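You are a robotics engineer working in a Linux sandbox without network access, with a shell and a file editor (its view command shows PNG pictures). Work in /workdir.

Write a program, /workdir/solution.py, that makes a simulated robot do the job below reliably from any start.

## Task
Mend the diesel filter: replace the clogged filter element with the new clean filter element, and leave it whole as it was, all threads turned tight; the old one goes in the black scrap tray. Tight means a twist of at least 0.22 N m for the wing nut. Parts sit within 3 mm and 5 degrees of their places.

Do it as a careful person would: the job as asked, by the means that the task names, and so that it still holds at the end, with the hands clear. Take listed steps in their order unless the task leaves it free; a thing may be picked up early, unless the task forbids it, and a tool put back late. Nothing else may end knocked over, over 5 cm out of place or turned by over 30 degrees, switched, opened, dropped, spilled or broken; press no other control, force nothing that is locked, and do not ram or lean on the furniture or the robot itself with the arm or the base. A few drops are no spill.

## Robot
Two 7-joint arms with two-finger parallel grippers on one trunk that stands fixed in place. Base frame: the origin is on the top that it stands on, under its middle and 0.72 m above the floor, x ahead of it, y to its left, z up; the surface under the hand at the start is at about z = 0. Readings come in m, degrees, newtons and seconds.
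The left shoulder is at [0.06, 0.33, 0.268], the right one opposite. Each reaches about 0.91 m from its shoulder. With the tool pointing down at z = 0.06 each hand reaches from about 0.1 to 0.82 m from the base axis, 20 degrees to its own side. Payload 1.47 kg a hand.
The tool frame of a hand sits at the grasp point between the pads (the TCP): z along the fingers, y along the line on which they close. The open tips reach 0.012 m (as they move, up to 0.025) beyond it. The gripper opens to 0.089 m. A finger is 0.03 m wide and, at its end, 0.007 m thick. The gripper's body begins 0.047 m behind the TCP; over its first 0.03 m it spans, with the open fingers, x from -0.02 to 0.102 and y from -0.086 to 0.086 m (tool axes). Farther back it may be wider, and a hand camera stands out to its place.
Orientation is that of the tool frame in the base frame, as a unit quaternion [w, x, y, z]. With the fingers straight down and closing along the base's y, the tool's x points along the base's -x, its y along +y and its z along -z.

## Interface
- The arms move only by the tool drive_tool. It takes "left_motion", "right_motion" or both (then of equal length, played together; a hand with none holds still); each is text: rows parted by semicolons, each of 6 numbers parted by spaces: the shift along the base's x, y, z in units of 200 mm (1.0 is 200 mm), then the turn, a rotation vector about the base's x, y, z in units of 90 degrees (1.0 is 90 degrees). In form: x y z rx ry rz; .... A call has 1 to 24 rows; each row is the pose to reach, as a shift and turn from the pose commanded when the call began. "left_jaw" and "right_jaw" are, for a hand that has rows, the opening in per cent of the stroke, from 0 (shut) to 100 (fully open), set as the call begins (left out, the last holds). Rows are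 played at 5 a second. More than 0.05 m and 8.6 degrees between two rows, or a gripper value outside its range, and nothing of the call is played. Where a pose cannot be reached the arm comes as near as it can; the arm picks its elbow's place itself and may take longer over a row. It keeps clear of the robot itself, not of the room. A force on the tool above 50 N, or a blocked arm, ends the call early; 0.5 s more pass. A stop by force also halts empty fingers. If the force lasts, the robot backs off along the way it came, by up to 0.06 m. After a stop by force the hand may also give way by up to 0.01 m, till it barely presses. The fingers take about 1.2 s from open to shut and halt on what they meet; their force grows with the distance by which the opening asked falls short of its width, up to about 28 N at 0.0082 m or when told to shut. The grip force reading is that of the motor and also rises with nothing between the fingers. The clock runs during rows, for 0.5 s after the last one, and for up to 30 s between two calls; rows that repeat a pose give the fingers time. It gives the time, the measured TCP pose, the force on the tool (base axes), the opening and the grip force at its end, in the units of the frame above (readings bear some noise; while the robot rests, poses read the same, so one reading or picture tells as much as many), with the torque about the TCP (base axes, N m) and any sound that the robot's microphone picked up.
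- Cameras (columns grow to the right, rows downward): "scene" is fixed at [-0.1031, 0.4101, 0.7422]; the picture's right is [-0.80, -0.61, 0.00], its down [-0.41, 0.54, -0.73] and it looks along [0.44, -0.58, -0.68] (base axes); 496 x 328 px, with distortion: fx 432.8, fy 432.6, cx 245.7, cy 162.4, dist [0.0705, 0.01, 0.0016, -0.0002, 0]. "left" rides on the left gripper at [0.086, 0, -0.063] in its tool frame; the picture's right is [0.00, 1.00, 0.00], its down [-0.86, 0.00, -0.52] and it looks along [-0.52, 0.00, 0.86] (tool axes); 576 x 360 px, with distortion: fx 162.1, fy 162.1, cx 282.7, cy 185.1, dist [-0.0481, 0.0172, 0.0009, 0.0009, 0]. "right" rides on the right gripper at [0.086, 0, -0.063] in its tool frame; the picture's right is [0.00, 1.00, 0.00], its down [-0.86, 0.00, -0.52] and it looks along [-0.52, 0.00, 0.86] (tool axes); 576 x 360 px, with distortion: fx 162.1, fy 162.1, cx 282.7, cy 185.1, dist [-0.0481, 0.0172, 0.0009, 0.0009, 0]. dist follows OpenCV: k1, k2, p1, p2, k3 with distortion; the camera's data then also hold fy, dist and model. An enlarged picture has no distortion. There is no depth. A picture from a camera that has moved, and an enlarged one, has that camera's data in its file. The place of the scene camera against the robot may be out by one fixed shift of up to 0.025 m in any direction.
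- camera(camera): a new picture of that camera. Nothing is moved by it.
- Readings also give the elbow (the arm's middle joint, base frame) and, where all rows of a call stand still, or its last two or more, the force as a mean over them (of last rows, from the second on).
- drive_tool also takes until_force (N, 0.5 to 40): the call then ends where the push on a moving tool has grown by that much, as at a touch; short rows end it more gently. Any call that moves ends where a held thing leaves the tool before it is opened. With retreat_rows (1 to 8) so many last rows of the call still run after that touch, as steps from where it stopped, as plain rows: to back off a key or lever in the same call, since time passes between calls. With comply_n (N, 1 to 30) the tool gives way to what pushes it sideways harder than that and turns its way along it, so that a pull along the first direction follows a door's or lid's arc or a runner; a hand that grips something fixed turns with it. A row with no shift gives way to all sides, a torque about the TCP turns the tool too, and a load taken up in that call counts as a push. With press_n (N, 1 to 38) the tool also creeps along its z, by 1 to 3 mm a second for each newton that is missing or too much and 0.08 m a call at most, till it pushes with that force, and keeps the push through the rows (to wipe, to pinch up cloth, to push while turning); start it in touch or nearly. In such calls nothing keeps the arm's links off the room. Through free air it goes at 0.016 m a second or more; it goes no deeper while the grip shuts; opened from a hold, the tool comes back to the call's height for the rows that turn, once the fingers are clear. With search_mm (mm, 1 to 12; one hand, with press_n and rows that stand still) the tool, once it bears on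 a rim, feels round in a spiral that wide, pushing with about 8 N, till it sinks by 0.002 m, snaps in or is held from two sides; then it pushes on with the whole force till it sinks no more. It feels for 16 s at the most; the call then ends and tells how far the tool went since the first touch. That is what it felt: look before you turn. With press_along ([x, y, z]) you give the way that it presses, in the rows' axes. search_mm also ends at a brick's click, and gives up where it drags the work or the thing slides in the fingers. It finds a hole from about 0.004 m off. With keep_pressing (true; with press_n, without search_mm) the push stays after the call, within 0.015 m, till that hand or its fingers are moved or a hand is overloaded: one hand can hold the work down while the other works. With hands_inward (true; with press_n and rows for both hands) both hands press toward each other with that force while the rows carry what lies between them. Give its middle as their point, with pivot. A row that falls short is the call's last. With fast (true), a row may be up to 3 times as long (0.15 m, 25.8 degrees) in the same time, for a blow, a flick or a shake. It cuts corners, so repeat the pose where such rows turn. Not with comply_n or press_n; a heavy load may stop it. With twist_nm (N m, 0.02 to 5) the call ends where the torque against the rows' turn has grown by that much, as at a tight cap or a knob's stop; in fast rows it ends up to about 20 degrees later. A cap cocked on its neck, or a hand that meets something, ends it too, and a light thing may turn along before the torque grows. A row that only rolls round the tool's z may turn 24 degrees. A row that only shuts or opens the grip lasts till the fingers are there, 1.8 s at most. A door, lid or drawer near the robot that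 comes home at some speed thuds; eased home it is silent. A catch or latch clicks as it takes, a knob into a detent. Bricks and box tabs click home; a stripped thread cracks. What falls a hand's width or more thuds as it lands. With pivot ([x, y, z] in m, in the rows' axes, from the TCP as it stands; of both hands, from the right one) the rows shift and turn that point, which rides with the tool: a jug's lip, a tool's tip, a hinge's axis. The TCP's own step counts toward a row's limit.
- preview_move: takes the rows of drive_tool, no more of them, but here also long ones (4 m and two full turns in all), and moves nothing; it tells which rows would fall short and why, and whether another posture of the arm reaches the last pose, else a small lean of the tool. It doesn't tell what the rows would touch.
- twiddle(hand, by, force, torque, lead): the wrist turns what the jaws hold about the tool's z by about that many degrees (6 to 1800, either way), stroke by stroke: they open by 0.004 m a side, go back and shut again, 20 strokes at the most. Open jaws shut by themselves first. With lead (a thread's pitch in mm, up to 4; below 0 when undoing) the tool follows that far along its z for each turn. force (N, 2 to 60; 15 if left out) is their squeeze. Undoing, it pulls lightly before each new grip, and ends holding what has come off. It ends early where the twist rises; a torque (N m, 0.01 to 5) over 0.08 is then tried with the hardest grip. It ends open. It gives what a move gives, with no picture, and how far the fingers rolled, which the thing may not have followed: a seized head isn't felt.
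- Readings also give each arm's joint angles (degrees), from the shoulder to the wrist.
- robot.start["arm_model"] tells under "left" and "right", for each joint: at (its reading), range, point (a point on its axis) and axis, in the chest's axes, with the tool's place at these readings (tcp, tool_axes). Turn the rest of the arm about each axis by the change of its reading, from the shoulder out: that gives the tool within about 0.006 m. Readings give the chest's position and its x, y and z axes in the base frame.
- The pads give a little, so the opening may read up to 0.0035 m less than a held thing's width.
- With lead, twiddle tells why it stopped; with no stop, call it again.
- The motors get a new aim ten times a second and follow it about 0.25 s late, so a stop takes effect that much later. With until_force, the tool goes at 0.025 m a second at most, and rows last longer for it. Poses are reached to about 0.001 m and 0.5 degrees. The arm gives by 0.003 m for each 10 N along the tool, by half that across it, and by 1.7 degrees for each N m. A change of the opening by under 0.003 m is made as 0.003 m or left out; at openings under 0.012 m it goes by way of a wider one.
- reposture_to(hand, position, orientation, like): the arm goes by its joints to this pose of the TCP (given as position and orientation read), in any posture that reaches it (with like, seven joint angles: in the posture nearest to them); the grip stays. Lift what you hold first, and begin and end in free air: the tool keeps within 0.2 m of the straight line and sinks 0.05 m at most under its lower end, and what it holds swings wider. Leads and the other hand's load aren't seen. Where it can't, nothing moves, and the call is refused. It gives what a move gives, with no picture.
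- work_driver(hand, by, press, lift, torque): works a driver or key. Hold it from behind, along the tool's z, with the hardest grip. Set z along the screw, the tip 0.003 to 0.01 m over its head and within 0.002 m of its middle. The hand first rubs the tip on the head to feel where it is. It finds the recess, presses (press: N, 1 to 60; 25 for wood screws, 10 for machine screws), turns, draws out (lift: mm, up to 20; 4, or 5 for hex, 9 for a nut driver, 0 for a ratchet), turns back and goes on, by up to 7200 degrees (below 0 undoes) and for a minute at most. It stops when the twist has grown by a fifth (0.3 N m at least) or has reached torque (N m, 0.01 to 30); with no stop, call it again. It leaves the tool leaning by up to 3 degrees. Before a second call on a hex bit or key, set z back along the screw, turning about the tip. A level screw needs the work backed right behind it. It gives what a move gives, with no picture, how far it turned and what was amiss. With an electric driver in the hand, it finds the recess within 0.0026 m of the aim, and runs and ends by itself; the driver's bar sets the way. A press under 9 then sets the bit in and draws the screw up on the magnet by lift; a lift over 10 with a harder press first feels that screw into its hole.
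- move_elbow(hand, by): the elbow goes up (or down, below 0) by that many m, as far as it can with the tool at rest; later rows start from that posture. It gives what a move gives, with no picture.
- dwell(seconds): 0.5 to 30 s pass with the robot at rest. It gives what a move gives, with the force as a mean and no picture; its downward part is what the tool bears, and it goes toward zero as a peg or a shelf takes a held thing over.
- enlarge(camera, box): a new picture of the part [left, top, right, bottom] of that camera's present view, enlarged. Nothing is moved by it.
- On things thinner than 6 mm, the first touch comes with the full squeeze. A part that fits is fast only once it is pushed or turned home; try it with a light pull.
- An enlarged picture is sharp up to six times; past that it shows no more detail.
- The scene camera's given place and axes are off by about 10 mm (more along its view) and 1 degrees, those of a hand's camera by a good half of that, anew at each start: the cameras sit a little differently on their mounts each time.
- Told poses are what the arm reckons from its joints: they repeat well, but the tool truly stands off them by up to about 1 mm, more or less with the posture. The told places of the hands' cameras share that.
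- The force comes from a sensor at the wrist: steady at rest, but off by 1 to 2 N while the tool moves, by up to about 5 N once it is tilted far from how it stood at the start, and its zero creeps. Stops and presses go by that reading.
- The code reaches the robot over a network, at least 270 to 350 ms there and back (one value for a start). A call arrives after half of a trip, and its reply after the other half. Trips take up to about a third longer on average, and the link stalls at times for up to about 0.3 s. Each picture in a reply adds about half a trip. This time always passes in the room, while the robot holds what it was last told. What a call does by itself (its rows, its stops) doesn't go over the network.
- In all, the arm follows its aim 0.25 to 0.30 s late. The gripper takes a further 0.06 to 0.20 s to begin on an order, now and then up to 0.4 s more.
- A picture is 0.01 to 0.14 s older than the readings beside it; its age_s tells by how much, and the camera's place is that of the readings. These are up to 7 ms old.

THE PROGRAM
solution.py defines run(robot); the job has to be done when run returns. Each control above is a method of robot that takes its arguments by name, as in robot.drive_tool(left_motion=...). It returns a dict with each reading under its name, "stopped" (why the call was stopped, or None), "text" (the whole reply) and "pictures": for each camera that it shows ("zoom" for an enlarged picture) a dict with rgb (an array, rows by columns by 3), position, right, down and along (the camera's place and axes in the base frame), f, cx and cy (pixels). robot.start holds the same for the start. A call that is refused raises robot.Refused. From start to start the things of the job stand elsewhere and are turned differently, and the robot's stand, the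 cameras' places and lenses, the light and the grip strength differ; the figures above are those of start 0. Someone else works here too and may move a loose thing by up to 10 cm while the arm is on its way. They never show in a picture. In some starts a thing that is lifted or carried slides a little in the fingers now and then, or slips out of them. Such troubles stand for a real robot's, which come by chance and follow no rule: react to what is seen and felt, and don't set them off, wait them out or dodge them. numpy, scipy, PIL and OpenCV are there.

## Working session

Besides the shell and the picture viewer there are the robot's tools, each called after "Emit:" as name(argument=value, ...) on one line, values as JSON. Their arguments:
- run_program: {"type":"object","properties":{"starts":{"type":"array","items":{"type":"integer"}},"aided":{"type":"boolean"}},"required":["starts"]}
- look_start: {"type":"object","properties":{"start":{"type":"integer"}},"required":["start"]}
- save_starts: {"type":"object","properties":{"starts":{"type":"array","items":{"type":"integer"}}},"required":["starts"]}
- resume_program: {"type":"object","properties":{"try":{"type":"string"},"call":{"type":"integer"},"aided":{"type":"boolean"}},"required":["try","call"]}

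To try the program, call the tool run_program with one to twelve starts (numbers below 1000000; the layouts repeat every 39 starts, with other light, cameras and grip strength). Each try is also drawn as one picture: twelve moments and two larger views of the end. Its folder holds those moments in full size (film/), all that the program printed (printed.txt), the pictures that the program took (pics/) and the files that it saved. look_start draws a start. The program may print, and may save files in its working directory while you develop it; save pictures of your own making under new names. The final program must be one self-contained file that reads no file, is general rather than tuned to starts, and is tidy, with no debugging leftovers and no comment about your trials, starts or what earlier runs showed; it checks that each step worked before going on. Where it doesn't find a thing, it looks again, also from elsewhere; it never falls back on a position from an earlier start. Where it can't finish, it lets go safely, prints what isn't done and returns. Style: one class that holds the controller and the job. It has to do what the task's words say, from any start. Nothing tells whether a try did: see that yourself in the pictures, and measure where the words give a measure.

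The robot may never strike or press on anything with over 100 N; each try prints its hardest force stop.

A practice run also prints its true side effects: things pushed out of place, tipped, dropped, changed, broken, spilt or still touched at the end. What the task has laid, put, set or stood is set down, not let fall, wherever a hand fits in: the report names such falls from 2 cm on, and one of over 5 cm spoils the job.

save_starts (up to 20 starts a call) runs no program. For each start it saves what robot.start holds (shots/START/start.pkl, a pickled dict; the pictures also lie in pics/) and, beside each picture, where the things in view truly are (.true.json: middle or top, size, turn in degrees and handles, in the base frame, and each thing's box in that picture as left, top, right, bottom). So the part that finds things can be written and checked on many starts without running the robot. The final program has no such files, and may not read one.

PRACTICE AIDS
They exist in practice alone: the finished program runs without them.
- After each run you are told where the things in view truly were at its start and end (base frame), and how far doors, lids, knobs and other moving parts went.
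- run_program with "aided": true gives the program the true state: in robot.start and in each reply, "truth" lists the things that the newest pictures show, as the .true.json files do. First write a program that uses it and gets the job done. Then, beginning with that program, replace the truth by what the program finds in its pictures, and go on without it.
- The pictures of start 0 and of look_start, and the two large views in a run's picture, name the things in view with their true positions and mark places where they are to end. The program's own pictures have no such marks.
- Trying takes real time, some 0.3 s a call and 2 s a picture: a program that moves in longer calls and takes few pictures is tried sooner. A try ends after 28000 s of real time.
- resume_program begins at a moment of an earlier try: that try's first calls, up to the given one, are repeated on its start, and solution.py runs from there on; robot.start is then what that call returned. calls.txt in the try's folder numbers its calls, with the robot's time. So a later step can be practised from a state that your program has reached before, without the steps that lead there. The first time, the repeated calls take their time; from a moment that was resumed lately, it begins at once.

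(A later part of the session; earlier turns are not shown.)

```bash
cd /workdir && sed -n 1,420p src/c_job.py
```

```text
# ---------------------------------------------------------------- the robot at its job

class Mechanic:
    """Works with one arm at a time, the other folded away. A step that fails raises RuntimeError and is tried again."""

    def __init__(self, robot):
        self.robot = robot
        self.readings = dict(robot.start)
        self.lenses = {}                # the first view of each hand's camera, to aim enlargements with
        for self.hand in SIDES:
            picture = robot.start["pictures"][self.hand]
            self.lenses[self.hand] = make_view(picture, self.tcp, self.tool, self.gap, told_mount(picture, self.tcp, self.tool))
        self.mounts = {}                # each camera's true mount, once it is measured
        self.walls = np.zeros((0, 3))
        self.bare = np.zeros(MAP.shape[:2], bool)
        self.tall = []                  # posts that stand for whatever else is on the bench
        self.snags = {hand: [] for hand in SIDES}       # stances beyond which an arm has not got
        self.found = {}                 # the poses of the things that are not in the hand
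        self.stack = ["old", "cup", "lid", "nut"]
        self.scrapped = False           # whether the clogged element has been set down in the tray
        self.load = None                # what the hand holds: its name, and its pose in the tool's frame

    # ------------------------------------------------------------ readings

    def call(self, control, **arguments):
        try:
            reply = getattr(self.robot, control)(**arguments)
        except self.robot.Refused as refusal:
            raise RuntimeError(f"{control} was refused: {refusal}") from refusal
        self.readings.update(reply)
        return reply

    def reading(self, name):
        return np.array(self.readings[f"{self.hand}_{name}"])

    @property
    def tcp(self):
        return self.reading("position")

    @property
    def tool(self):
        return Rotation.from_quat(np.roll(self.reading("orientation"), -1)).as_matrix()

    @property
    def gap(self):
        return float(self.reading("finger_gap"))

    @property
    def stance(self):
        """The present stance; its yaw runs on beyond half a turn as the wrist's joint does."""
        tool = self.tool
        yaw = yaw_at(self.hand, self.tcp, SIDES[self.hand] * self.reading("joint angles")[6])
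        yaw += wrap(heading(tool[:, 1]) - 90 - yaw)
        return np.r_[self.tcp, yaw, np.degrees(np.arctan2(tool[2, 0], -tool[2, 2]))]

    @property
    def held(self):
        """The pose of the load in the base frame."""
        return make_pose(self.tcp + self.tool @ self.load.place, self.tool @ self.load.axes)

    def twist(self):
        """The torque with which the nut holds back against tightening, as a mean of several readings."""
        return np.mean([self.call("dwell", seconds=0.5)[f"{self.hand}_torque"][2] for _ in range(5)])

    # ------------------------------------------------------------ moving

    def drive(self, rows, gap=None, **options):
        """Play rows of shifts and turns; True if the touch or twist that was asked for has ended them."""
        options[f"{self.hand}_motion"] = "; ".join(" ".join(f"{x:.5f}" for x in row / ROW_UNITS) for row in rows)
        if gap is not None:
            options[f"{self.hand}_jaw"] = 100 * min(float(gap) / STROKE, 1)
        reply = self.call("drive_tool", **options)
        stopped = reply["stopped"] or ""
        if "left the tool" in stopped or (self.load and self.gap < 0.002):
            self.load = None
            raise RuntimeError("the part has slipped from the fingers")
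        if any("out of reach" in key for key in reply) or (stopped and "asked" not in stopped):
            self.snags[self.hand].append(self.stance)
            raise RuntimeError(stopped or "the arm could not follow its way")
        return bool(stopped)

    def set_jaws(self, gap):
        self.drive(np.zeros((2, 6)), gap)

    def follow(self, stances, step=0.035, gap=None, **options):
        """Move through one or more stances; True if a touch has ended the move."""
        stances = spaced(np.vstack([self.stance, stances]), step)
        for part in np.array_split(stances, 1 + (len(stances) - 1) // 22):
            turns = Rotation.from_matrix(tool_axes(part) @ self.tool.T).as_rotvec(degrees=True)
            rows = np.c_[part[:, :3] - self.tcp, turns]
            if self.drive([*rows, rows[-1]], gap, **options):
                return True
        return False

    def feel(self, stance, force=3, step=0.003):
        """Move slowly toward a stance; True if something is touched on the way."""
        return self.follow(stance, step, until_force=force)

    def settle(self, stance):
        for _ in range(3):
            if np.linalg.norm(self.tcp - stance[:3]) > 0.0006:
                self.follow(stance)

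    def raise_elbow(self):
        """Bring the arm back into one upright plane if its elbow has drifted aside."""
        if np.linalg.norm(self.reading("elbow") - arm_balls(self.hand, self.stance[None])[0, 6, :3]) > 0.06:
            self.call("move_elbow", hand=self.hand, by=0.3)

    def spin(self, angle, step, rise=0, gap=None, **options):
        """Turn the tool about the upright by rows of that step; True if a twist has ended the turn."""
        count = int(abs(angle) / step) + 1
        rows = np.linspace(np.zeros(6), (0, 0, rise, 0, 0, angle), count + 1)[1:]
        return self.drive(rows, gap, **options)

    def cruising_height(self):
        hang = np.linalg.norm(points_of(THINGS[self.load.name], self.load), axis=1).max() if self.load else 0
        return CRUISE + max(hang, FINGER_TIPS)

    def swing_to(self, stance):
        """Go to a stance by the joints, ending with the whole arm in one upright plane."""
        orientation = np.roll(Rotation.from_matrix(tool_axes(stance)).as_quat(), 1)
        self.call("reposture_to", hand=self.hand, position=stance[:3].tolist(), orientation=orientation.tolist(),
                  like=upright_joints(self.hand, stance).tolist())
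        if np.linalg.norm(self.tcp - stance[:3]) > 0.02:
            raise RuntimeError(f"the {self.hand} arm has not reached its posture")

    def rise(self, height=0):
        top = self.stance
        top[2] = max(top[2], height, self.cruising_height())
        self.follow(within_reach(self.hand, np.linspace(self.stance, top, 8)), 0.02)
        if points_outward(self.hand, top) or top[4] > 45:
            self.swing_to(np.r_[self.stance[:4], 0])

    def travel(self, goal, gap=None):
        """Go to a stance over the tops of things, by the route that has most room."""
        if points_outward(self.hand, self.stance) or self.stance[4] > 45:
            self.rise()
        if points_outward(self.hand, goal):
            above = np.r_[goal[:2], self.cruising_height(), goal[3:]]
            self.travel(np.r_[above[:4], 0], gap)
            self.swing_to(above)
            self.follow(goal, 0.02)
            return
        start = self.stance
        goal = np.r_[goal[:3], yaw_at(self.hand, goal[:3], roll_at(self.hand, goal)), goal[4]]
        height = max(start[2], goal[2], self.cruising_height())
        routes = [route(self.hand, start, goal, height + lift, swing) for lift in (0, 0.06, 0.12) for swing in (1, 0, 2)]

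        def crowding(legs):
            room = self.clearance(self.hand, np.vstack(legs)[4:-4], max(self.gap, gap or 0), reach=False)
            return np.sum(np.maximum(ROOMY - 0.01 - room, 0) ** 2).round(5)

        legs = [leg for leg in min(routes, key=crowding) if np.any(np.ptp(leg, axis=0) > (0.002, 0.002, 0.002, 1, 1))]
        for leg in legs:
            self.follow(leg[1:], gap=gap if leg is legs[-1] else None)
            self.raise_elbow()
        if gap is not None and abs(self.gap - min(gap, STROKE)) > 0.004:
            self.set_jaws(gap)

    def swing_through(self, stops):
        for stop in stops:
            self.swing_to(polar_stance(self.hand, *stop))

    def use(self, hand):
        """Fold the working arm away and bring out the other, unless it is the one that is wanted."""
        if hand != self.hand:
            self.travel(polar_stance(self.hand, *FOLDING[0]))
            self.swing_through(FOLDING[1:])
            self.hand = hand
            self.swing_through(FOLDING[-2::-1])

    # ------------------------------------------------------------ room to move

    def clearance(self, hand, stances, gap, ignore=(), reach=True):
        """For each stance, the least gap from the arm and its load to anything that it must not touch."""
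        load = []
        if self.load:
            thing = THINGS[self.load.name]
            load = [(*middle_of(thing, self.load), max(thing.radius, thing.height / 2) + 0.005)]
        arm, grip = arm_balls(hand, stances), hand_balls(stances, gap, load)
        balls = np.concatenate([arm[:, 5:], grip], 1)
        other = "left" if hand == "right" else "right"
        rest = polar_stance(other, *FOLDING[-1])[None]
        posts = self.tall + [post for name, pose in self.found.items() if name not in [*ignore, *self.stack]
                             for post in posts_of(THINGS[name], pose)]
        gaps = [gaps_to_posts(balls, np.reshape(posts, (-1, 4))),
                gaps_to_balls(balls, POLE) - 0.01,
                gaps_to_balls(balls, np.vstack([arm_balls(other, rest)[0], hand_balls(rest, STROKE)[0]])) - 0.04,
                gaps_to_balls(np.concatenate([arm[:, -2:], grip], 1), arm[:, :5]) + 0.01,
                (self.walls[:, 2] - balls[..., :2] @ self.walls[:, :2].T - balls[..., 3:]).min((1, 2)),
                (balls[:, :15, 2] - balls[:, :15, 3]).min(1) + 0.01]
        for snag in self.snags[hand]:
            gaps.append(np.linalg.norm(np.c_[stances[:, :2] - snag[:2], 0.001 * wrap(stances[:, 3] - snag[3])], axis=1) - 0.03)
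        if reach:
            span = np.linalg.norm(arm_plane(hand, stances)[2], axis=1)
            gaps += [span - SHORTEST_REACH, LONGEST_REACH - span]
        return np.min(gaps, 0)

    def room(self, hand, stances, gap, ignore=()):
        """For each stance, the room there and on the way down to it; far below 0 where it strains the wrist."""
        on_the_way = [shifted(stances, 0.15 * UP), shifted(stances, 0.18 * UP) * (1, 1, 1, 1, 0)]
        rooms = [self.clearance(hand, shifted(stances, lift * UP), gap, ignore) for lift in (0, 0.04)]
        rooms += [self.clearance(hand, above, gap, ignore, reach=False) for above in on_the_way[:1 + stances[:, 4].any()]]
        return np.minimum(np.min(rooms, 0), ROOMY) - strains_wrist(hand, stances)

    def easiest(self, hand, stances, gap, ignore=(), costs=0):
        """The stance with most room and its merit; the costs and the roll of the wrist count against that room."""
        merits = self.room(hand, stances, gap, ignore) - costs - 5e-5 * abs(roll_at(hand, stances))
        best = stances[merits.argmax()]
        return np.r_[best[:3], yaw_at(hand, best[:3], roll_at(hand, best)), best[4]], merits.max()

    def best_grasp(self, hand, name, ignore=()):
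        stances, costs, width = grasps(THINGS[name], self.found[name])
        return self.easiest(hand, stances, width + 0.025, [name, *ignore], costs)

    def stroke_middle(self, hand):
        """The roll round which the hand has most room to wind the nut, and that room."""
        place = self.found["filter"].place + (THINGS["nut"].seat + THINGS["nut"].grip) * UP
        rolls = np.arange(-LARGEST_ROLL, LARGEST_ROLL + 1, 15)
        room = self.clearance(hand, stances_at(place, yaw_at(hand, place, rolls)), NUT_GAP, ["filter"])
        rooms = {middle: min(room[abs(rolls - middle) <= 120].min(), ROOMY) for middle in (0, 15, -15, 30, -30)}
        return max(rooms.items(), key=lambda item: item[1])

    def stud_stances(self, name):
        place = self.found["filter"].place + (THINGS[name].seat + THINGS[name].grip) * UP
        return stances_at(place, range(0, 360, 10))

    def tray_stances(self, tcp_height):
        tray = self.found["tray"]
        offsets = np.array([(x, y, 0) for x in (0, -0.02, 0.02) for y in (0, -0.02, 0.02)])
        return stances_at(tray.place + offsets @ tray.axes.T + tcp_height * UP, range(0, 360, 15))

    def room_at_tray(self, hand, name):
        return self.easiest(hand, self.tray_stances(THINGS[name].grip), THINGS[name].width + 0.02, ["tray"])[1]

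    def room_at_stud(self, hand, name):
        room = self.easiest(hand, self.stud_stances(name), THINGS[name].width + 0.02, ["filter"])[1]
        return min(room, self.stroke_middle(hand)[1]) if name == "nut" else room

    def has_room(self, room_at, name):
        """Whether the working hand has room for a part at a place, or nearly as much as the other hand."""
        return room_at(self.hand, name) >= min(0, max(room_at(hand, name) for hand in SIDES) - KEEP_HAND)

    def choose_hand(self, name, room_at=None):
        """Take the hand with most room to fetch a part and bring it to a place; the working one has the preference."""

        def merit(hand):
            room = self.room_at_stud(hand, name) if name in self.stack else self.best_grasp(hand, name)[1]
            return min(room, max(room_at(hand, name), -0.02) if room_at else ROOMY) + KEEP_HAND * (hand == self.hand)

        self.use(max(SIDES, key=merit))
        if self.hand not in self.mounts:
            self.calibrate_camera()

    def free_spots(self):
        """Points on the bare bench with room round them, the best first."""
        normals = self.walls[:, :2].T
        near_side = np.min([shoulder[:2] @ normals for shoulder in SHOULDERS.values()], 0)
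        reach = np.linalg.norm((MAP - SHOULDERS[self.hand])[..., :2], axis=-1)
        usable = (MAP[..., :2] @ normals > near_side + 0.07).all(-1) & (MAP[..., 0] > 0.13) & (abs(reach - 0.4) < 0.17)
        points = MAP[usable]
        room = 0.01 * cv2.distanceTransform(self.bare.astype(np.uint8), cv2.DIST_L2, 5)[usable] + 0.02
        for name, pose in self.found.items():
            x, y, radius, _ = posts_of(THINGS[name], pose)[0]
            room = np.minimum(room, np.hypot(points[:, 0] - x, points[:, 1] - y) - radius)
        merits = np.minimum(room, 0.1) - 0.1 * np.linalg.norm(points - self.found["filter"].place, axis=1)
        spots = []
        for index in np.argsort(-merits):
            if room[index] > 0.06 and all(np.linalg.norm(points[index] - spot) > 0.035 for spot in spots):
                spots.append(points[index])
                if len(spots) == 12:
                    break
        if not spots:
            raise RuntimeError("there is no free spot on the bench")
        return np.array(spots)

    # ------------------------------------------------------------ looking

    def look(self, point=None, size=0):
        """A view from the working hand: the whole of it, or enlarged to a field of that size round a point."""
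        if point is None:
            picture = self.call("camera", camera=self.hand)["pictures"][self.hand]
        else:
            lens = self.lenses[self.hand]
            point = lens.tcp + lens.tool @ ((point - self.tcp) @ self.tool)
            share = np.clip(size * lens.picture["f"] / max((point - lens.eye) @ lens.axes[2], 0.02) / lens.size[1], 0.17, 1)
            corner = np.clip(project(lens, point) - share * lens.size / 2, 0, (1 - share) * lens.size)
            box = np.r_[corner, corner + share * lens.size].round().astype(int).tolist()
            picture = self.call("enlarge", camera=self.hand, box=box)["pictures"]["zoom"]
        return make_view(picture, self.tcp, self.tool, self.gap, self.mounts.get(self.hand, self.lenses[self.hand].mount))

    def fit(self, view, name, poses, reach):
        """The pose in which the view shows a thing at rest, near one of the given poses; None if it does not."""
        body = filter_body(self.stack) if name == "filter" else THINGS[name].body
        fit = locate(view, body, poses, reach, (0.02, 0.02, 0, 0, 0, 6))
        if name not in ("filter", "tray"):
            propped = refine(view, body, fit.place, fit.axes, (0.005, 0.005, 0.005, 4, 4, 4), (6, 4, 3, 2))
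            if propped.score > fit.score + 0.1:
                fit = propped
        return fit if self.convincing(view, name, fit) else None

    def convincing(self, view, name, fit, least=0.35):
        return fit.score > least and (name == "filter" or colour_share(view, THINGS[name], fit) > 0.3)

    def fits_at_rest(self, view, name, point, reach):
        """The fits for each way in which a thing can rest near a point: on the bench, the tray or the filter's plate."""
        floors = [THINGS[under].floor for under in ("tray", "filter")
                  if under in self.found and under != name and lies_over(point, THINGS[under], self.found[under])]
        point = np.r_[point[:2], max(floors, default=0)]
        return [self.fit(view, name, resting_poses(THINGS[name], point, tilt), reach) for tilt in THINGS[name].tilts]

    def recognise(self, view, name):
        """Look closely at whatever may be the thing in a whole view, and note the best fit."""
        thing, fits = THINGS[name], [self.found.pop(name, None)]
        points = patches(view, thing, self.found)[:4]
        if name == "old":
            points.append(self.found["tray"].place + 0.03 * UP)
        for point in points:
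            close = self.look(point, 2 * max(thing.radius, thing.height / 2) + 0.08)
            fits += self.fits_at_rest(close, name, point, 0.05 if thing.radius > 0.025 else 0.025)
            if any(fit and fit.score > 0.55 for fit in fits):
                break
        if any(fits):
            self.found[name] = max(filter(None, fits), key=lambda fit: fit.score)

    def search(self, *names, least_views=0):
        """Look over the bench from one place after another until the things are found for sure."""
        names = [name for name in names if name not in self.found]
        for count, place in enumerate(LOOKOUTS):
            missing = [name for name in names if name not in self.found or self.found[name].score < SURE]
            if not missing and count >= least_views:
                return
            stance = within_reach(self.hand, stances_at(place, [180]))
            if self.clearance(self.hand, stance, self.gap, reach=False)[0] > 0.02:
                self.travel(stance[0])
                view = self.look()
                self.bare |= bare_bench(view, MAP)
                for name in missing:
                    self.recognise(view, name)
        for name in names:
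            if name not in self.found:
                raise RuntimeError(f"the {THINGS[name].label} is not to be seen")

    def survey(self):
        """Find the things of the job, and take whatever else hides the bench for an obstacle."""
        self.search("filter", "new", "tray", least_views=3)
        hidden = ~self.bare & (MAP[..., :2] @ self.walls[:, :2].T < self.walls[:, 2] - 0.03).all(-1) & (MAP[..., 0] > 0.2)
        for name, pose in self.found.items():
            hidden &= np.linalg.norm(MAP - pose.place, axis=-1) > THINGS[name].radius + 0.03
        hidden = cv2.morphologyEx(hidden.astype(np.uint8), cv2.MORPH_OPEN, square(7))
        inner = cv2.erode(hidden, square(3))[::2, ::2] > 0
        self.tall = [(x, y, 0.02, TALL) for x, y, _ in MAP[::2, ::2][inner] if np.hypot(x, y) < 0.7]

    def see_again(self, name):
        """Measure a thing that is in view afresh, and return the view. Fails where it is no longer there."""
        thing, pose = THINGS[name], self.found.pop(name)
        if name == "filter":
            view = self.look(pose.place + 0.11 * UP, 0.11)
        else:
            view = self.look(middle_of(thing, pose), 2 * max(thing.radius, thing.height / 2) + 0.035)
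        if name in ("filter", "tray"):
            fits = [self.fit(view, name, [(pose.place, turn(UP, angle) @ pose.axes) for angle in (0, -8, 8)], 0.02)]
        else:
            fits = self.fits_at_rest(view, name, middle_of(thing, pose), 0.02)
        if not any(fits):
            raise RuntimeError(f"the {thing.label} is not where it was")
        self.found[name] = max(filter(None, fits), key=lambda fit: fit.score)
        return view

    def on_stud(self, view, name):
        """The pose in which the view shows a part on the stud, at its seat or caught above it; None if it does not."""
        thing, stud = THINGS[name], self.found["filter"]
        poses = [(stud.place + thing.seat * UP, turn(UP, yaw) @ stud.axes) for yaw in range(0, 180 if thing.blocks else 1, 4)]
        fit = locate(view, thing.body, poses, 0, (0, 0, 0.005, 0, 0, 6), np.arange(0, 0.012, 0.001))
        if self.convincing(view, name, fit, 0.3):
            return fit
        fit = locate(view, thing.body, poses[::3], 0.004, (0.003, 0.003, 0.005, 4, 4, 6), np.arange(0, 0.04, 0.002))
        return fit if self.convincing(view, name, fit) else None

    def calibrate_camera(self):
        """Measure how the working hand's camera sits on its mount, from several views of the filter."""
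        stud, views = self.found["filter"], []
        middle = self.stroke_middle(self.hand)[0]
        for back, aside, height, roll in CALIBRATION:
            stance = stances_at(stud.place + height * UP, [yaw_at(self.hand, stud.place, middle + roll)])[0]
            stance = within_reach(self.hand, shifted(stance, -tool_axes(stance) @ (back, aside, 0))[None])
            if self.clearance(self.hand, stance, NUT_GAP, ["filter"], reach=False)[0] > 0.005:
                self.travel(stance[0], NUT_GAP)
                views.append(self.look(stud.place + 0.1 * UP, 0.15))
        if len(views) < 3:
            raise RuntimeError("there is no room to look at the filter")
        del self.found["filter"]
        mount, fit = calibrate(views, filter_body(self.stack), stud.place, stud.axes)
        if fit.score < 0.35:
            raise RuntimeError("the views of the filter do not agree")
        self.mounts[self.hand], self.found["filter"] = mount, fit

    def see_load(self, may_have_slid=True):
        """Measure how the upright load sits in the fingers."""
        thing, pose = THINGS[self.load.name], self.held
        view = self.look(middle_of(thing, pose), max(2 * thing.radius, thing.height) + 0.015)
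        if may_have_slid:
            fit = locate(view, thing.body, [(pose.place, pose.axes)], 0, (0, 0, 0.005, 0, 0, 0), np.arange(-0.014, 0.005, 0.001))
            if abs(fit.place[2] - pose.place[2]) > 0.0012:
                pose = fit
        poses = [(pose.place, turn(UP, angle) @ pose.axes) for angle in (range(-28, 29, 4) if thing.blocks else (0,))]
        fit = locate(view, thing.body, poses, 0.003, (0.003, 0.003, 0, 0, 0, 6))
        if self.convincing(view, self.load.name, fit):
            self.load.place, self.load.axes = (fit.place - self.tcp) @ self.tool, self.tool.T @ fit.axes

    # ------------------------------------------------------------ handling parts

    def righting_tilt(self):
        """The tilt of the tool at which the load is upright."""
        axis = self.load.axes[:, 2]
        tilt = (np.degrees(np.arctan2(axis[0], -axis[2])) + 50) % 360 - 50
        return tilt if abs(tilt) > 10 else 0

    def carrying(self, points, yaws, tilt=0):
        """The stances that bring the load over each point, with its lowest part at the point's height."""
```

```bash
cd /workdir && sed -n 420,1000p src/c_job.py
```

```text
        """The stances that bring the load over each point, with its lowest part at the point's height."""
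        stances = stances_at(points, yaws, tilt)
        axes = tool_axes(stances)
        lowest = (points_of(THINGS[self.load.name], self.load) @ axes[0, 2]).min()
        centre = middle_of(THINGS[self.load.name], self.load) if self.righting_tilt() else self.load.place
        stances[:, :3] -= np.c_[(axes @ centre)[:, :2], np.full(len(stances), lowest)]
        return stances

    def hover(self, stance):
        """Bring the laden hand over a stance, a little back from it so that the camera sees what lies below."""
        back = -STAND_OFF * tool_axes(stance)[:, 0] * (1, 1, 0)
        options = np.array([shifted(stance, share * back + (self.cruising_height() - stance[2]) * UP) for share in (1, 0)])
        self.travel(options[int(self.clearance(self.hand, options, self.gap, ["filter"], reach=False)[0] < 0.01)])

    def shut_on(self, width):
        self.set_jaws(0)
        if abs(self.gap - width) > 0.005:
            raise RuntimeError("the fingers have missed their hold")

    def take_over(self, name, pose):
        """Note that the fingers hold a part that lay in that pose."""
        self.load = SimpleNamespace(name=name, place=(pose.place - self.tcp) @ self.tool, axes=self.tool.T @ pose.axes)
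        self.found.pop(name, None)
        if name in self.stack:
            self.stack.remove(name)
        if is_upright(pose):
            self.see_load(may_have_slid=False)

    def let_go(self):
        """Open the fingers and return the pose in which the load is left."""
        pose, self.load = self.held, None
        self.set_jaws(self.gap + 0.02)
        return pose

    def grip_at(self, stance, width):
        self.follow(drawn_back(stance, 0.035))
        if self.feel(stance):
            raise RuntimeError("the open fingers have met something")
        self.settle(stance)
        self.shut_on(width)

    def go_over_stud(self, name):
        gap = NUT_GAP if name == "nut" else THINGS[name].width + 0.02
        stance, _ = self.easiest(self.hand, self.stud_stances(name), gap, ["filter"])
        stance[2] = self.cruising_height()
        self.travel(stance, gap)

    def inspect(self, name):
        """Bring the open hand over the stud, measure the filter afresh and return the pose of its top part."""
        self.go_over_stud(name)
        pose = self.on_stud(self.see_again("filter"), name)
        if not pose:
            self.stack.remove(name)
            raise RuntimeError(f"the {THINGS[name].label} is not on the stud")
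        return pose

    def lift_from_stud(self, name):
        thing, pose = THINGS[name], self.inspect(name)
        if pose.place[2] < thing.seat + 0.002:
            pose.place[2] = thing.seat
        self.grip_at(np.r_[pose.place + thing.grip * UP, self.stance[3], 0], thing.width)
        self.take_over(name, pose)
        if self.feel(shifted(self.stance, 0.015 * UP), 15):
            self.let_go()
            self.stack.append(name)
            raise RuntimeError(f"the {thing.label} does not come off")
        self.rise()

    def pick_up(self, name):
        """Take a part from the bench."""
        thing = THINGS[name]
        for _ in range(3):
            stance, merit = self.best_grasp(self.hand, name)
            if merit < -0.05:
                raise RuntimeError(f"there is no room to take the {thing.label}")
            self.travel(drawn_back(stance, 0.055), grasps(thing, self.found[name])[2] + 0.025)
            self.see_again(name)
            stances, _, width = grasps(thing, self.found[name])
            nearest = stances[abs(wrap(stances[:, 3:] - stance[3:])).sum(1).argmin()]
            if np.all(abs(wrap(nearest[3:] - stance[3:])) < 20) and self.gap > width + 0.015:
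                break
        else:
            raise RuntimeError(f"the views of the {thing.label} do not agree")
        self.grip_at(nearest, width)
        self.take_over(name, self.found[name])
        self.follow(shifted(self.stance, 0.02 * UP), 0.01)

    def fetch(self, name):
        """Take a part from the bench, first setting a loose neighbour aside if that is in the way."""
        merit = self.best_grasp(self.hand, name)[1]
        for other in ("nut", "cup", "lid", "new"):
            if merit < 0 and other in self.found and self.best_grasp(self.hand, name, [other])[1] > merit + 0.015:
                self.pick_up(other)
                self.set_aside()
                break
        self.pick_up(name)

    def set_down(self, stance):
        """Lower the load until it touches down near that stance, let go, draw back and see that it stands there."""
        name = self.load.name
        self.travel(shifted(stance, 0.09 * UP))
        touched = self.feel(shifted(stance, 0.02 * UP), 6, 0.005) or self.feel(shifted(stance, -0.008 * UP), 2.5)
        if not touched or self.tcp[2] > stance[2] + 0.018:
            self.bare &= np.linalg.norm((MAP - self.held.place)[..., :2], axis=-1) > 0.05
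            raise RuntimeError(f"the {THINGS[name].label} does not touch down where it should")
        slid = (self.tcp[2] - stance[2]) * UP
        pose = self.let_go()
        self.found[name] = make_pose(pose.place - slid, pose.axes)
        self.follow(drawn_back(self.stance, 0.055), 0.02)
        self.see_again(name)

    def set_aside(self):
        """Stand the load on a free spot. If the wrist cannot tilt it upright, lay it there turned for a better hold."""
        thing, tilt, rest = THINGS[self.load.name], self.righting_tilt(), 0
        if tilt > LARGEST_TILT:
            rest = next_rest(thing, tilt, LARGEST_TILT + 4)
            tilt = np.clip(tilt - rest * (rest > thing.rights), LEAST_TILT, LARGEST_TILT)
        spots, rolls = self.free_spots(), [0] if tilt > 10 else np.arange(-LARGEST_ROLL, LARGEST_ROLL + 1, 20)
        stances = np.vstack([self.carrying(spot, yaw_at(self.hand, spot, np.array(rolls)), tilt) for spot in spots])
        costs = np.repeat(np.arange(len(spots)), len(rolls)) * 5e-4
        if rest > thing.rights:
            next_yaws = heading(tool_axes(stances) @ self.load.axes[:, 2]) + 180
            next_holds = np.c_[stances[:, :3], next_yaws, np.full(len(stances), -25)]
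            costs += 2e-4 * abs(roll_at(self.hand, next_holds)) - self.room(self.hand, next_holds, self.gap + 0.025).clip(-0.1)
        self.set_down(self.easiest(self.hand, stances, self.gap + 0.025, costs=costs)[0])

    def set_in_tray(self):
        for again in (False, True):
            tray = self.found["tray"]
            stances = self.tray_stances(0.004)
            stances = self.carrying(stances[::24, :3], stances[:24, 3], self.stance[4])
            costs = 0.2 * np.linalg.norm(stances[:, :2] - tray.place[:2], axis=1)
            stance, _ = self.easiest(self.hand, stances, self.gap + 0.02, ["tray"], costs)
            if not again:
                self.hover(stance)
                self.see_again("tray")
        self.set_down(stance)
        self.scrapped = True

    def is_put_away(self, name):
        """Whether a part lies on the bench, or the clogged element in the tray. If that has fallen in, it is set anew."""
        if name not in self.found or name != "old":
            return name in self.found
        middle = middle_of(THINGS[name], self.found[name])
        inside = lies_over(middle, THINGS["tray"], self.found["tray"]) and middle[2] < 0.05
        return inside and (self.scrapped or self.best_grasp(self.hand, name)[1] < -0.02)

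    def lower_till_it_rests(self, stance):
        """Feel down toward a stance, and go on past mere rubbing for as long as the load still sinks."""
        self.feel(stance, 4, 0.002)
        for _ in range(4):
            before = self.tcp[2]
            if not self.feel(stance, 7, 0.002):
                raise RuntimeError(f"nothing bears the {THINGS[self.load.name].label} where its seat should be")
            if self.tcp[2] > before - 0.001:
                return

    def slip_on_stud(self):
        """Lower the load over the stud until it rests on its seat, or the nut on the start of the thread."""
        name = self.load.name
        thing, stud = THINGS[name], self.found["filter"]
        seat = THREAD_START if name == "nut" else thing.seat
        if name == "nut":
            yaw = yaw_at(self.hand, stud.place, self.stroke_middle(self.hand)[0] - 90)
        else:
            stances = self.stud_stances(name)
            as_before = self.stance[3] + heading(stud.axes[:, 0]) - heading(self.held.axes[:, 0])
            stances[:, 3] += as_before
            yaw = self.easiest(self.hand, stances, self.gap + 0.02, ["filter"], abs(wrap(stances[:, 3] - as_before)) * 1e-4)[0][3]
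        self.hover(self.carrying(stud.place, [yaw])[0])
        self.see_again("filter")
        self.see_load()
        stud, height = self.found["filter"].place, STUD_TOP + 0.012
        self.follow(self.carrying(stud + CRUISE * UP, [yaw]))
        for offset in FUMBLING:
            self.settle(self.carrying(stud + offset + height * UP, [yaw])[0])
            self.lower_till_it_rests(self.carrying(stud + offset + (seat - 0.006) * UP, [yaw])[0])
            self.see_load()
            if self.held.place[2] < min(seat + 0.012, STUD_TOP - 0.005):
                self.stack.append(name)
                return self.let_go()
            height = self.held.place[2] + 0.003
            self.follow(shifted(self.stance, 0.003 * UP))
        self.rise()
        self.set_aside()
        raise RuntimeError(f"the {thing.label} does not go onto the stud")

    # ------------------------------------------------------------ the wing nut

    def grip_nut(self, roll):
        """Bring the fingers round to the wings, as near to that roll as they allow, and shut them on the hub."""
        nut, pose = THINGS["nut"], None
        if self.tcp[2] < STUD_TOP + 0.035 and np.linalg.norm((self.tcp - self.found["filter"].place)[:2]) < 0.005:
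            self.set_jaws(NUT_GAP)
            self.spin(-180 * np.round((roll - roll_at(self.hand, self.stance)) / 180), 22)
            pose = self.on_stud(self.see_again("filter"), "nut")
        pose = pose or self.inspect("nut")
        yaw = yaw_at(self.hand, pose.place, roll)
        stance = np.r_[pose.place + nut.grip * UP, yaw + wrap(2 * (heading(pose.axes[:, 0]) - yaw)) / 2, 0]
        self.follow(np.r_[stance[:2], self.tcp[2], stance[3:]])
        if self.tcp[2] > stance[2] + 0.005 and self.feel(stance):
            raise RuntimeError("the open fingers have met something")
        self.settle(stance)
        self.shut_on(nut.width)
        return pose

    def wind(self, angle, step, **options):
        """Turn the nut and follow its thread; above 0 undoes it."""
        return self.spin(angle, step, PITCH * angle / 360, **options)

    def pull_at_nut(self):
        """Try the nut with a light pull; True if it has come off the stud."""
        start = self.stance
        self.feel(shifted(start, 0.005 * UP), 5, 0.001)
        if self.tcp[2] > start[2] + 0.002 and not self.feel(shifted(start, 0.018 * UP), 10, 0.002):
            return True
        self.feel(start, 5, 0.001)
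        return False

    def unscrew_nut(self):
        middle = self.stroke_middle(self.hand)[0]
        for _ in range(24):
            pose = self.grip_nut(middle + 30)
            place, axes = (pose.place - self.tcp) @ self.tool, self.tool.T @ pose.axes
            stroke = roll_at(self.hand, self.stance) - middle + 90
            if pose.place[2] < THREAD_START - 0.0025:
                self.wind(stroke, 20)
                continue
            if not self.pull_at_nut():
                self.wind(min(stroke, 180), 7.6, twist_nm=0.2)
                if not self.pull_at_nut():
                    continue
            self.take_over("nut", make_pose(self.tcp + self.tool @ place, self.tool @ axes))
            return self.rise()
        raise RuntimeError("the wing nut does not come off")

    def snug_up(self, last_roll):
        """Tighten by small steps; True once the nut holds back hard enough, False if it needs a new grip."""
        twists = [0]
        while len(twists) < 17 and roll_at(self.hand, self.stance) < last_roll:
            self.wind(-3.5, 2)
            twists.append(self.twist())
            if twists[-1] > TIGHT or min(twists[-4:]) > FIRM:
                return True
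        return False

    def tighten_nut(self):
        self.put_on("nut")
        middle = self.stroke_middle(self.hand)[0]
        for _ in range(24):
            self.grip_nut(middle - 30)
            stroke = max(roll_at(self.hand, self.stance) - middle - 90, -180)
            if self.wind(stroke, 7.6, twist_nm=0.15) and self.snug_up(middle + 120):
                self.set_jaws(NUT_GAP)
                if self.inspect("nut").place[2] < THINGS["nut"].seat + 0.0025:
                    return
                self.unscrew_nut()
                raise RuntimeError("the wing nut came fast before it was down on the lid")
        raise RuntimeError("the wing nut does not come tight")

    # ------------------------------------------------------------ the job

    def track_down(self, name):
        """Find whatever has been lost from sight; a dropped part may have fallen back onto the stud."""
        if self.load and self.load.name != name:
            self.set_aside()
        self.search("filter", *(["tray"] if name == "old" else []))
        if name not in self.found and name not in self.stack and not self.load:
            self.go_over_stud(name)
            if self.on_stud(self.look(self.found["filter"].place + 0.11 * UP, 0.11), name):
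                self.stack.append(name)
            else:
                self.search(name)

    def take_off(self, name):
        """Bring a part from the stud to the bench, or the clogged element to the scrap tray."""
        self.track_down(name)
        for _ in range(4):
            if self.is_put_away(name):
                return
            if not self.load:
                self.choose_hand(name, self.room_at_tray if name == "old" else None)
                if name not in self.stack:
                    self.fetch(name)
                elif name == "nut":
                    self.unscrew_nut()
                else:
                    self.lift_from_stud(name)
            if name == "old" and self.has_room(self.room_at_tray, name):
                self.set_in_tray()
            else:
                self.set_aside()
        raise RuntimeError(f"the {THINGS[name].label} does not come to its place")

    def put_on(self, name):
        """Bring a part from the bench to its seat, standing it up first if it has fallen over."""
        thing = THINGS[name]
        self.track_down(name)
        for _ in range(7):
            if name in self.stack:
                if self.inspect(name).place[2] < (THREAD_START if name == "nut" else thing.seat) + 0.0025:
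                    return
                self.lift_from_stud(name)
            elif not self.load:
                self.choose_hand(name, self.room_at_stud if is_upright(self.found[name]) else None)
                self.fetch(name)
            if self.righting_tilt() or not self.has_room(self.room_at_stud, name):
                self.set_aside()
            else:
                self.slip_on_stud()
        raise RuntimeError(f"the {thing.label} does not come to its seat")

    def get_ready(self):
        """Find the walls, draw both arms back (first the one that reaches farther across) and fold the left away."""
        for view in self.lenses.values():
            self.bare |= bare_bench(view, MAP)
        self.walls = find_walls(self.bare)
        for self.hand in sorted(SIDES, key=lambda hand: -SIDES[hand] * self.readings[f"{hand}_position"][1]):
            self.rise(FOLDING[0][2])
            self.swing_through(FOLDING[:1])
        self.hand = "left"
        self.swing_through(FOLDING[1:])
        self.hand = "right"

    def back_off(self):
        """Get clear of the work, with the load if there is one."""
        if not self.load:
            self.set_jaws(min(self.gap + 0.02, STROKE) if self.gap > 0.002 else 0.04)
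        self.raise_elbow()
        self.rise()

    def attempt(self, step, *arguments):
        for tries_left in reversed(range(TRIES)):
            try:
                if tries_left < TRIES - 1:
                    self.back_off()
                return step(*arguments)
            except RuntimeError as trouble:
                if not tries_left:
                    raise
                print(f"Trying again: {trouble}.")

    def leave(self):
        """Lay down whatever is still held and take the hand away."""
        try:
            self.back_off()
            if self.load:
                self.attempt(lambda: self.load and self.set_aside())
            self.rise(0.33)
        except RuntimeError as trouble:
            print(f"The hand could not be taken clear: {trouble}.")

    def mend_filter(self):
        steps = [("get ready", self.get_ready), ("survey the bench", self.survey)]
        steps += [(f"take off the {THINGS[name].label}", self.take_off, name) for name in ("nut", "lid", "cup", "old")]
        steps += [(f"put on the {THINGS[name].label}", self.put_on, name) for name in ("new", "cup", "lid", "nut")]
        steps += [("tighten the wing nut", self.tighten_nut)]
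        try:
            while steps:
                self.attempt(*steps[0][1:])
                steps.pop(0)
            print("The filter has its clean element and is tight; the clogged element is in the scrap tray.")
        except RuntimeError as trouble:
            print(f"Giving up: {trouble}. Not done: {', '.join(step[0] for step in steps)}.")
        self.leave()


def run(robot):
    Mechanic(robot).mend_filter()
```

```bash
cd /workdir && cat dev/wrap.py | head -120; cat dev/h_drop.py; cat dev/sum.sh; ls runs | tail -15
```

```text
# ======== dev wrapper
import builtins, pickle, traceback, time
np.set_printoptions(precision=1, suppress=True, linewidth=250)
_log=open('log.txt','w')
def print(*a): builtins.print(*a,file=_log,flush=True)
NM={'filter':'filter bowl','tray':'black scrap tray','nut':'wing nut','lid':'filter lid','cup':'brass clamp cup','new':'clean filter element','old':'clogged filter element'}
OPT={}
#OPT#
def mm(v): return str(np.round(np.array(v,float)*1000,1).tolist()).replace(', ',' ')
class Dev(Mechanic):
    def __init__(s,robot):
        super().__init__(robot); s.truth={}; s.db=[]; s.depth=0; s.n=0; s.tag=''; s.take(robot.start); s.dropped=set(); s.wmin=(9,); s.dmax=(0,)
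    def take(s,r):
        for t in r.get('truth') or []: s.truth[t['name']]=t
    def say(s,*a): print('%4.0f #%d'%(s.readings['clock'],s.n),' '*s.depth+' '.join(str(x) for x in a))
    def call(s,control,**k):
        try: r=super().call(control,**k)
        except RuntimeError as e: s.say('REFUSED',control,e); raise
        s.n+=1; s.take(r)
        for key,v in r.items():
            if key in('text','pictures','truth','clock','stopped','arm_model','taken') or key.startswith(('chest','stopped')) or 'times;' in key or 'hardest press' in key or 'stops so far' in key or 'allow a turn' in key: continue
            if key.split('_',1)[-1] in('position','orientation','contact_force','torque','finger_gap','grip_force','joint angles','elbow','mean force'): continue
            if control!='move_elbow': s.say('KEY',key,v)
        if r.get('stopped') and 'asked' not in r['stopped']: s.say('STOP',r['stopped'][:150])
        if len(s.walls) and control!='enlarge':
            e=s.reading('elbow'); w=(s.walls[:,2]-s.walls[:,:2]@e[:2]).min(); dev=np.linalg.norm(e-arm_balls(s.hand,s.stance[None])[0,6,:3])
            if s.readings['clock']>25:
                if w<s.wmin[0]: s.wmin=(round(w,3),s.hand,s.tag,s.n)
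                if dev>s.dmax[0]: s.dmax=(round(dev,3),s.hand,s.tag,s.n)
        if control=='move_elbow': s.say('elbow',s.reading('joint angles'))
        return r
    def state(s): return 'p=%s yaw=%.0f roll=%.0f tilt=%.0f F=%s Tz=%.2f gap=%.1f j3=%.0f'%(mm(s.tcp),s.stance[3],roll_at(s.hand,s.stance),s.stance[4],s.reading('contact_force'),s.reading('torque')[2],s.gap*1000,s.reading('joint angles')[2])
    def err(s,name,pose):
        t=s.truth.get(NM[name])
        if not t or 'centre' not in t: return ''
        return 'err=%s tilt=%s'%(mm(middle_of(THINGS[name],pose)-t['centre']),t['tilt'])
    def look(s,point=None,size=0):
        v=super().look(point,size); v.idx=len(s.db)
        if OPT.get('db',1):
            d={k:x for k,x in v.picture.items() if k!='rgb'}; d.update(tag=s.tag,img=cv2.imencode('.jpg' if OPT.get('jpg') else '.png',v.picture['rgb'])[1],pose=(v.tcp,v.tool),gap=v.gap,truth=dict(s.truth),t=s.readings['clock'],mount=v.mount,stack=list(s.stack),fits=[],hand=s.hand); s.db.append(d)
        return v
    def convincing(s,view,name,fit,least=0.35):
        ok=super().convincing(view,name,fit,least)
        if s.db: s.db[view.idx]['fits'].append((name,fit.place.copy(),fit.axes.copy(),fit.score,ok))
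        s.say('  fit[%d]'%view.idx,name,'ok' if ok else 'NO','s=%.2f c=%.2f'%(fit.score,colour_share(view,THINGS[name],fit)),mm(fit.place),'y%.0f t%.0f'%(heading(fit.axes[:,0]),np.degrees(np.arccos(np.clip(fit.axes[2,2],-1,1)))),s.err(name,fit))
        return ok
    def easiest(s,hand,*a,**k):
        r=super().easiest(hand,*a,**k)
        if not a[2:] or a[2] not in(['filter'],['tray']) or s.tag in('set_in_tray','slip_on_stud'): s.say('  easiest',hand,mm(r[0][:3]),'roll %.0f tilt %.0f merit %.0f'%(roll_at(hand,r[0]),r[0][4],r[1]*1000))
        return r
    def feel(s,stance,force=3,step=0.003):
        r=super().feel(stance,force,step); s.say('  feel',force,'to z %.1f'%(stance[2]*1000),'TOUCH' if r else 'free',s.state()); return r
    def twist(s):
        r=super().twist(); s.say('  twist %.2f'%r,s.state()); return r
    def wind(s,angle,step,**k):
        r=super().wind(angle,step,**k); s.say('  wind %.0f'%angle,r,s.state()); return r
    def shut_on(s,w):
        try: super().shut_on(w)
        finally: s.say('  shut',s.state())
    def see_load(s,**k):
        super().see_load(**k); s.say('  load',mm(s.load.place))
    def choose_hand(s,name,room_at=None):
        s.say('choose',name,{h:(round(1000*s.room_at_stud(h,name)),round(1000*s.room_at_tray(h,name))) for h in SIDES} if 'tray' in s.found else ''); super().choose_hand(name,room_at)
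    def calibrate_camera(s):
        super().calibrate_camera(); s.say('  mount',mm(s.mounts[s.hand]-s.lenses[s.hand].mount),'score %.2f'%s.found['filter'].score,s.err('filter',s.found['filter']))
    def swing_to(s,st):
        super().swing_to(st)
        if s.readings['clock']>40 and s.tag!='use': s.say('  swung',s.state(),s.reading('joint angles'))
#HOOKS#
def _trace(name):
    f=getattr(Dev,name)
    def g(s,*a,**k):
        s.say(name,*[x for x in a if isinstance(x,str)]); s.depth+=1; old,s.tag=s.tag,name
        try: return f(s,*a,**k)
        except RuntimeError as e:
            if not getattr(e,'told',0): s.say('FAIL',name,e,s.state()); e.told=1
            raise
        finally: s.depth-=1; s.tag=old
    setattr(Dev,name,g)
for _n in 'get_ready survey use recognise calibrate_camera take_off put_on tighten_nut unscrew_nut lift_from_stud fetch pick_up set_down set_aside set_in_tray slip_on_stud back_off leave'.split(): _trace(_n)
def run(robot):
    t0=time.time(); d=Dev(robot)
    try: (getattr(d,OPT['main']) if 'main' in OPT else d.mend_filter)()
    except Exception: print(traceback.format_exc())
    print('END real %.0f cpu %.0f'%(time.time()-t0,time.process_time()),'elbow-wall',*d.wmin,'elbow-dev',*d.dmax)
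    pickle.dump(d.db,open('db.pkl','wb')); pickle.dump({k:getattr(d,k) for k in('walls','bare','tall','found','mounts')},open('state.pkl','wb'))
    def layout(s):
        tab={(0.36, -0.14, 0.4, 0.36, 0.16, 0.4): 0, (0.36, -0.53, 0.33, 0.31, -0.06, 0.41): 1, (0.35, -0.54, 0.4, 0.32, -0.06, 0.4): 2, (0.34, -0.2, 0.38, 0.32, 0.04, 0.39): 3, (0.34, -0.19, 0.38, 0.37, 0.13, 0.36): 4, (0.43, -0.49, 0.41, 0.39, -0.0, 0.39): 5, (0.4, -0.47, 0.38, 0.39, -0.02, 0.38): 6, (0.37, -0.39, 0.4, 0.46, -0.02, 0.31): 7, (0.32, -0.05, 0.39, 0.38, 0.27, 0.33): 8, (0.55, -0.33, 0.36, 0.37, 0.13, 0.4): 9, (0.37, -0.28, 0.38, 0.32, 0.03, 0.41): 10, (0.34, -0.19, 0.34, 0.38, 0.08, 0.39): 11, (0.38, -0.54, 0.32, 0.32, -0.03, 0.41): 12, (0.38, -0.44, 0.34, 0.46, -0.0, 0.34): 13, (0.46, 0.02, 0.33, 0.36, 0.42, 0.34): 14, (0.34, -0.2, 0.38, 0.37, 0.13, 0.34): 15, (0.39, -0.44, 0.36, 0.32, -0.05, 0.41): 16, (0.41, -0.43, 0.31, 0.39, -0.05, 0.31): 17, (0.39, 0.02, 0.38, 0.39, 0.43, 0.4): 18, (0.4, -0.45, 0.38, 0.32, -0.05, 0.39): 19, (0.35, -0.51, 0.32, 0.39, -0.07, 0.34): 20, (0.34, -0.2, 0.35, 0.37, 0.12, 0.36): 21, (0.41, -0.21, 0.32, 0.37, 0.14, 0.33): 22, (0.38, -0.41, 0.39, 0.32, -0.05, 0.41): 23, (0.32, -0.04, 0.37, 0.33, 0.21, 0.41): 24, (0.34, -0.42, 0.39, 0.32, -0.05, 0.39): 25, (0.39, 0.0, 0.39, 0.36, 0.53, 0.34): 26, (0.55, -0.33, 0.36, 0.34, 0.31, 0.41): 27, (0.39, -0.44, 0.31, 0.39, -0.02, 0.37): 28, (0.51, -0.09, 0.33, 0.33, 0.21, 0.37): 29, (0.36, -0.16, 0.36, 0.37, 0.12, 0.36): 30, (0.43, -0.44, 0.35, 0.46, -0.03, 0.36): 31, (0.46, -0.01, 0.37, 0.37, 0.46, 0.39): 32, (0.38, -0.1, 0.31, 0.33, 0.21, 0.39): 33, (0.32, -0.38, 0.36, 0.38, -0.08, 0.34): 34, (0.39, -0.06, 0.31, 0.37, 0.28, 0.35): 35, (0.42, -0.42, 0.34, 0.46, -0.01, 0.34): 36, (0.39, -0.44, 0.41, 0.32, -0.05, 0.4): 37, (0.33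, -0.22, 0.39, 0.53, 0.08, 0.35): 38}
        p=np.r_[s.robot.start['right_position'],s.robot.start['left_position']]
        return tab[min(tab,key=lambda k:np.linalg.norm(p-k))]
    def slip_on_stud(s):
        if getattr(s,'fetching',0): raise StopIteration
        return super().slip_on_stud()
    def get(s,name):
        s.fetching=1
        try: s.put_on(name)
        except StopIteration: pass
        finally: s.fetching=0
        if not s.load: s.lift_from_stud(name)
    def drop(s,rng,kind):
        name=s.load.name; stud=s.found['filter'].place; d=direction(np.array(rng.uniform(-80,80)))
        p,tilt=[(stud+0.006*d,0),(stud+rng.uniform(0.04,0.1)*d,rng.uniform(0,10)),(s.free_spots()[0],rng.choice([-25,25]))][kind]
        s.rise(); s.travel(s.carrying(p+CRUISE*UP,[yaw_at(s.hand,p,0)],tilt)[0])
        s.say('DROP',name,kind,mm(p),tilt); s.load=None; s.truth.pop(NM[name],0)
        s.drive([np.r_[d*0.012*k*(kind>0),0,0,0] for k in (1,2,3,3,3,3,3,3,3,3)],0.088)
        s.call('camera',camera='scene'); s.call('camera',camera=s.hand); t=s.truth.get(NM[name])
        s.say('LIES',name,t and (t['centre'],t['tilt'],t['yaw'],mm(np.array(t['centre'])-stud)))
    def test(s):
        n=s.layout(); name,kinds=OPT['plan'][n]; rng=np.random.default_rng(n+OPT.get('seed',0))
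        s.attempt(s.get_ready); s.attempt(s.survey)
        for part in ('nut','lid','cup','old'):
            if name=='new' and 0 not in kinds: break
            s.attempt(s.take_off,part)
            if part==name: break
        for kind in kinds:
            if not s.load: s.attempt(s.get,name)
            s.drop(rng,kind)
            if name=='old':
                s.attempt(s.take_off,'old'); s.say('RECOVERED'); s.pick_up('old'); s.scrapped=False
            else:
                s.attempt(s.get,name); s.say('RECOVERED')
            if s.readings['clock']>1300: break
        s.leave()
# summary of a batch: sum.sh 016
for d in /workdir/runs/$1_*; do echo "== $(basename $d)"; grep -E "FAIL|STOP|KEY|REFUSED|POSTURE| NO |Giving|Trying|Traceback|Error|END|The filter|could not|twist" $d/log.txt | grep -vE "recognise|${2:-zzzz}" | cut -c1-${3:-200}; done
022_start8
023_start0
023_start15
024_start0
024_start10
024_start11
024_start15
024_start16
024_start21
024_start29
024_start3
024_start4
024_start5
024_start7
024_start8
```

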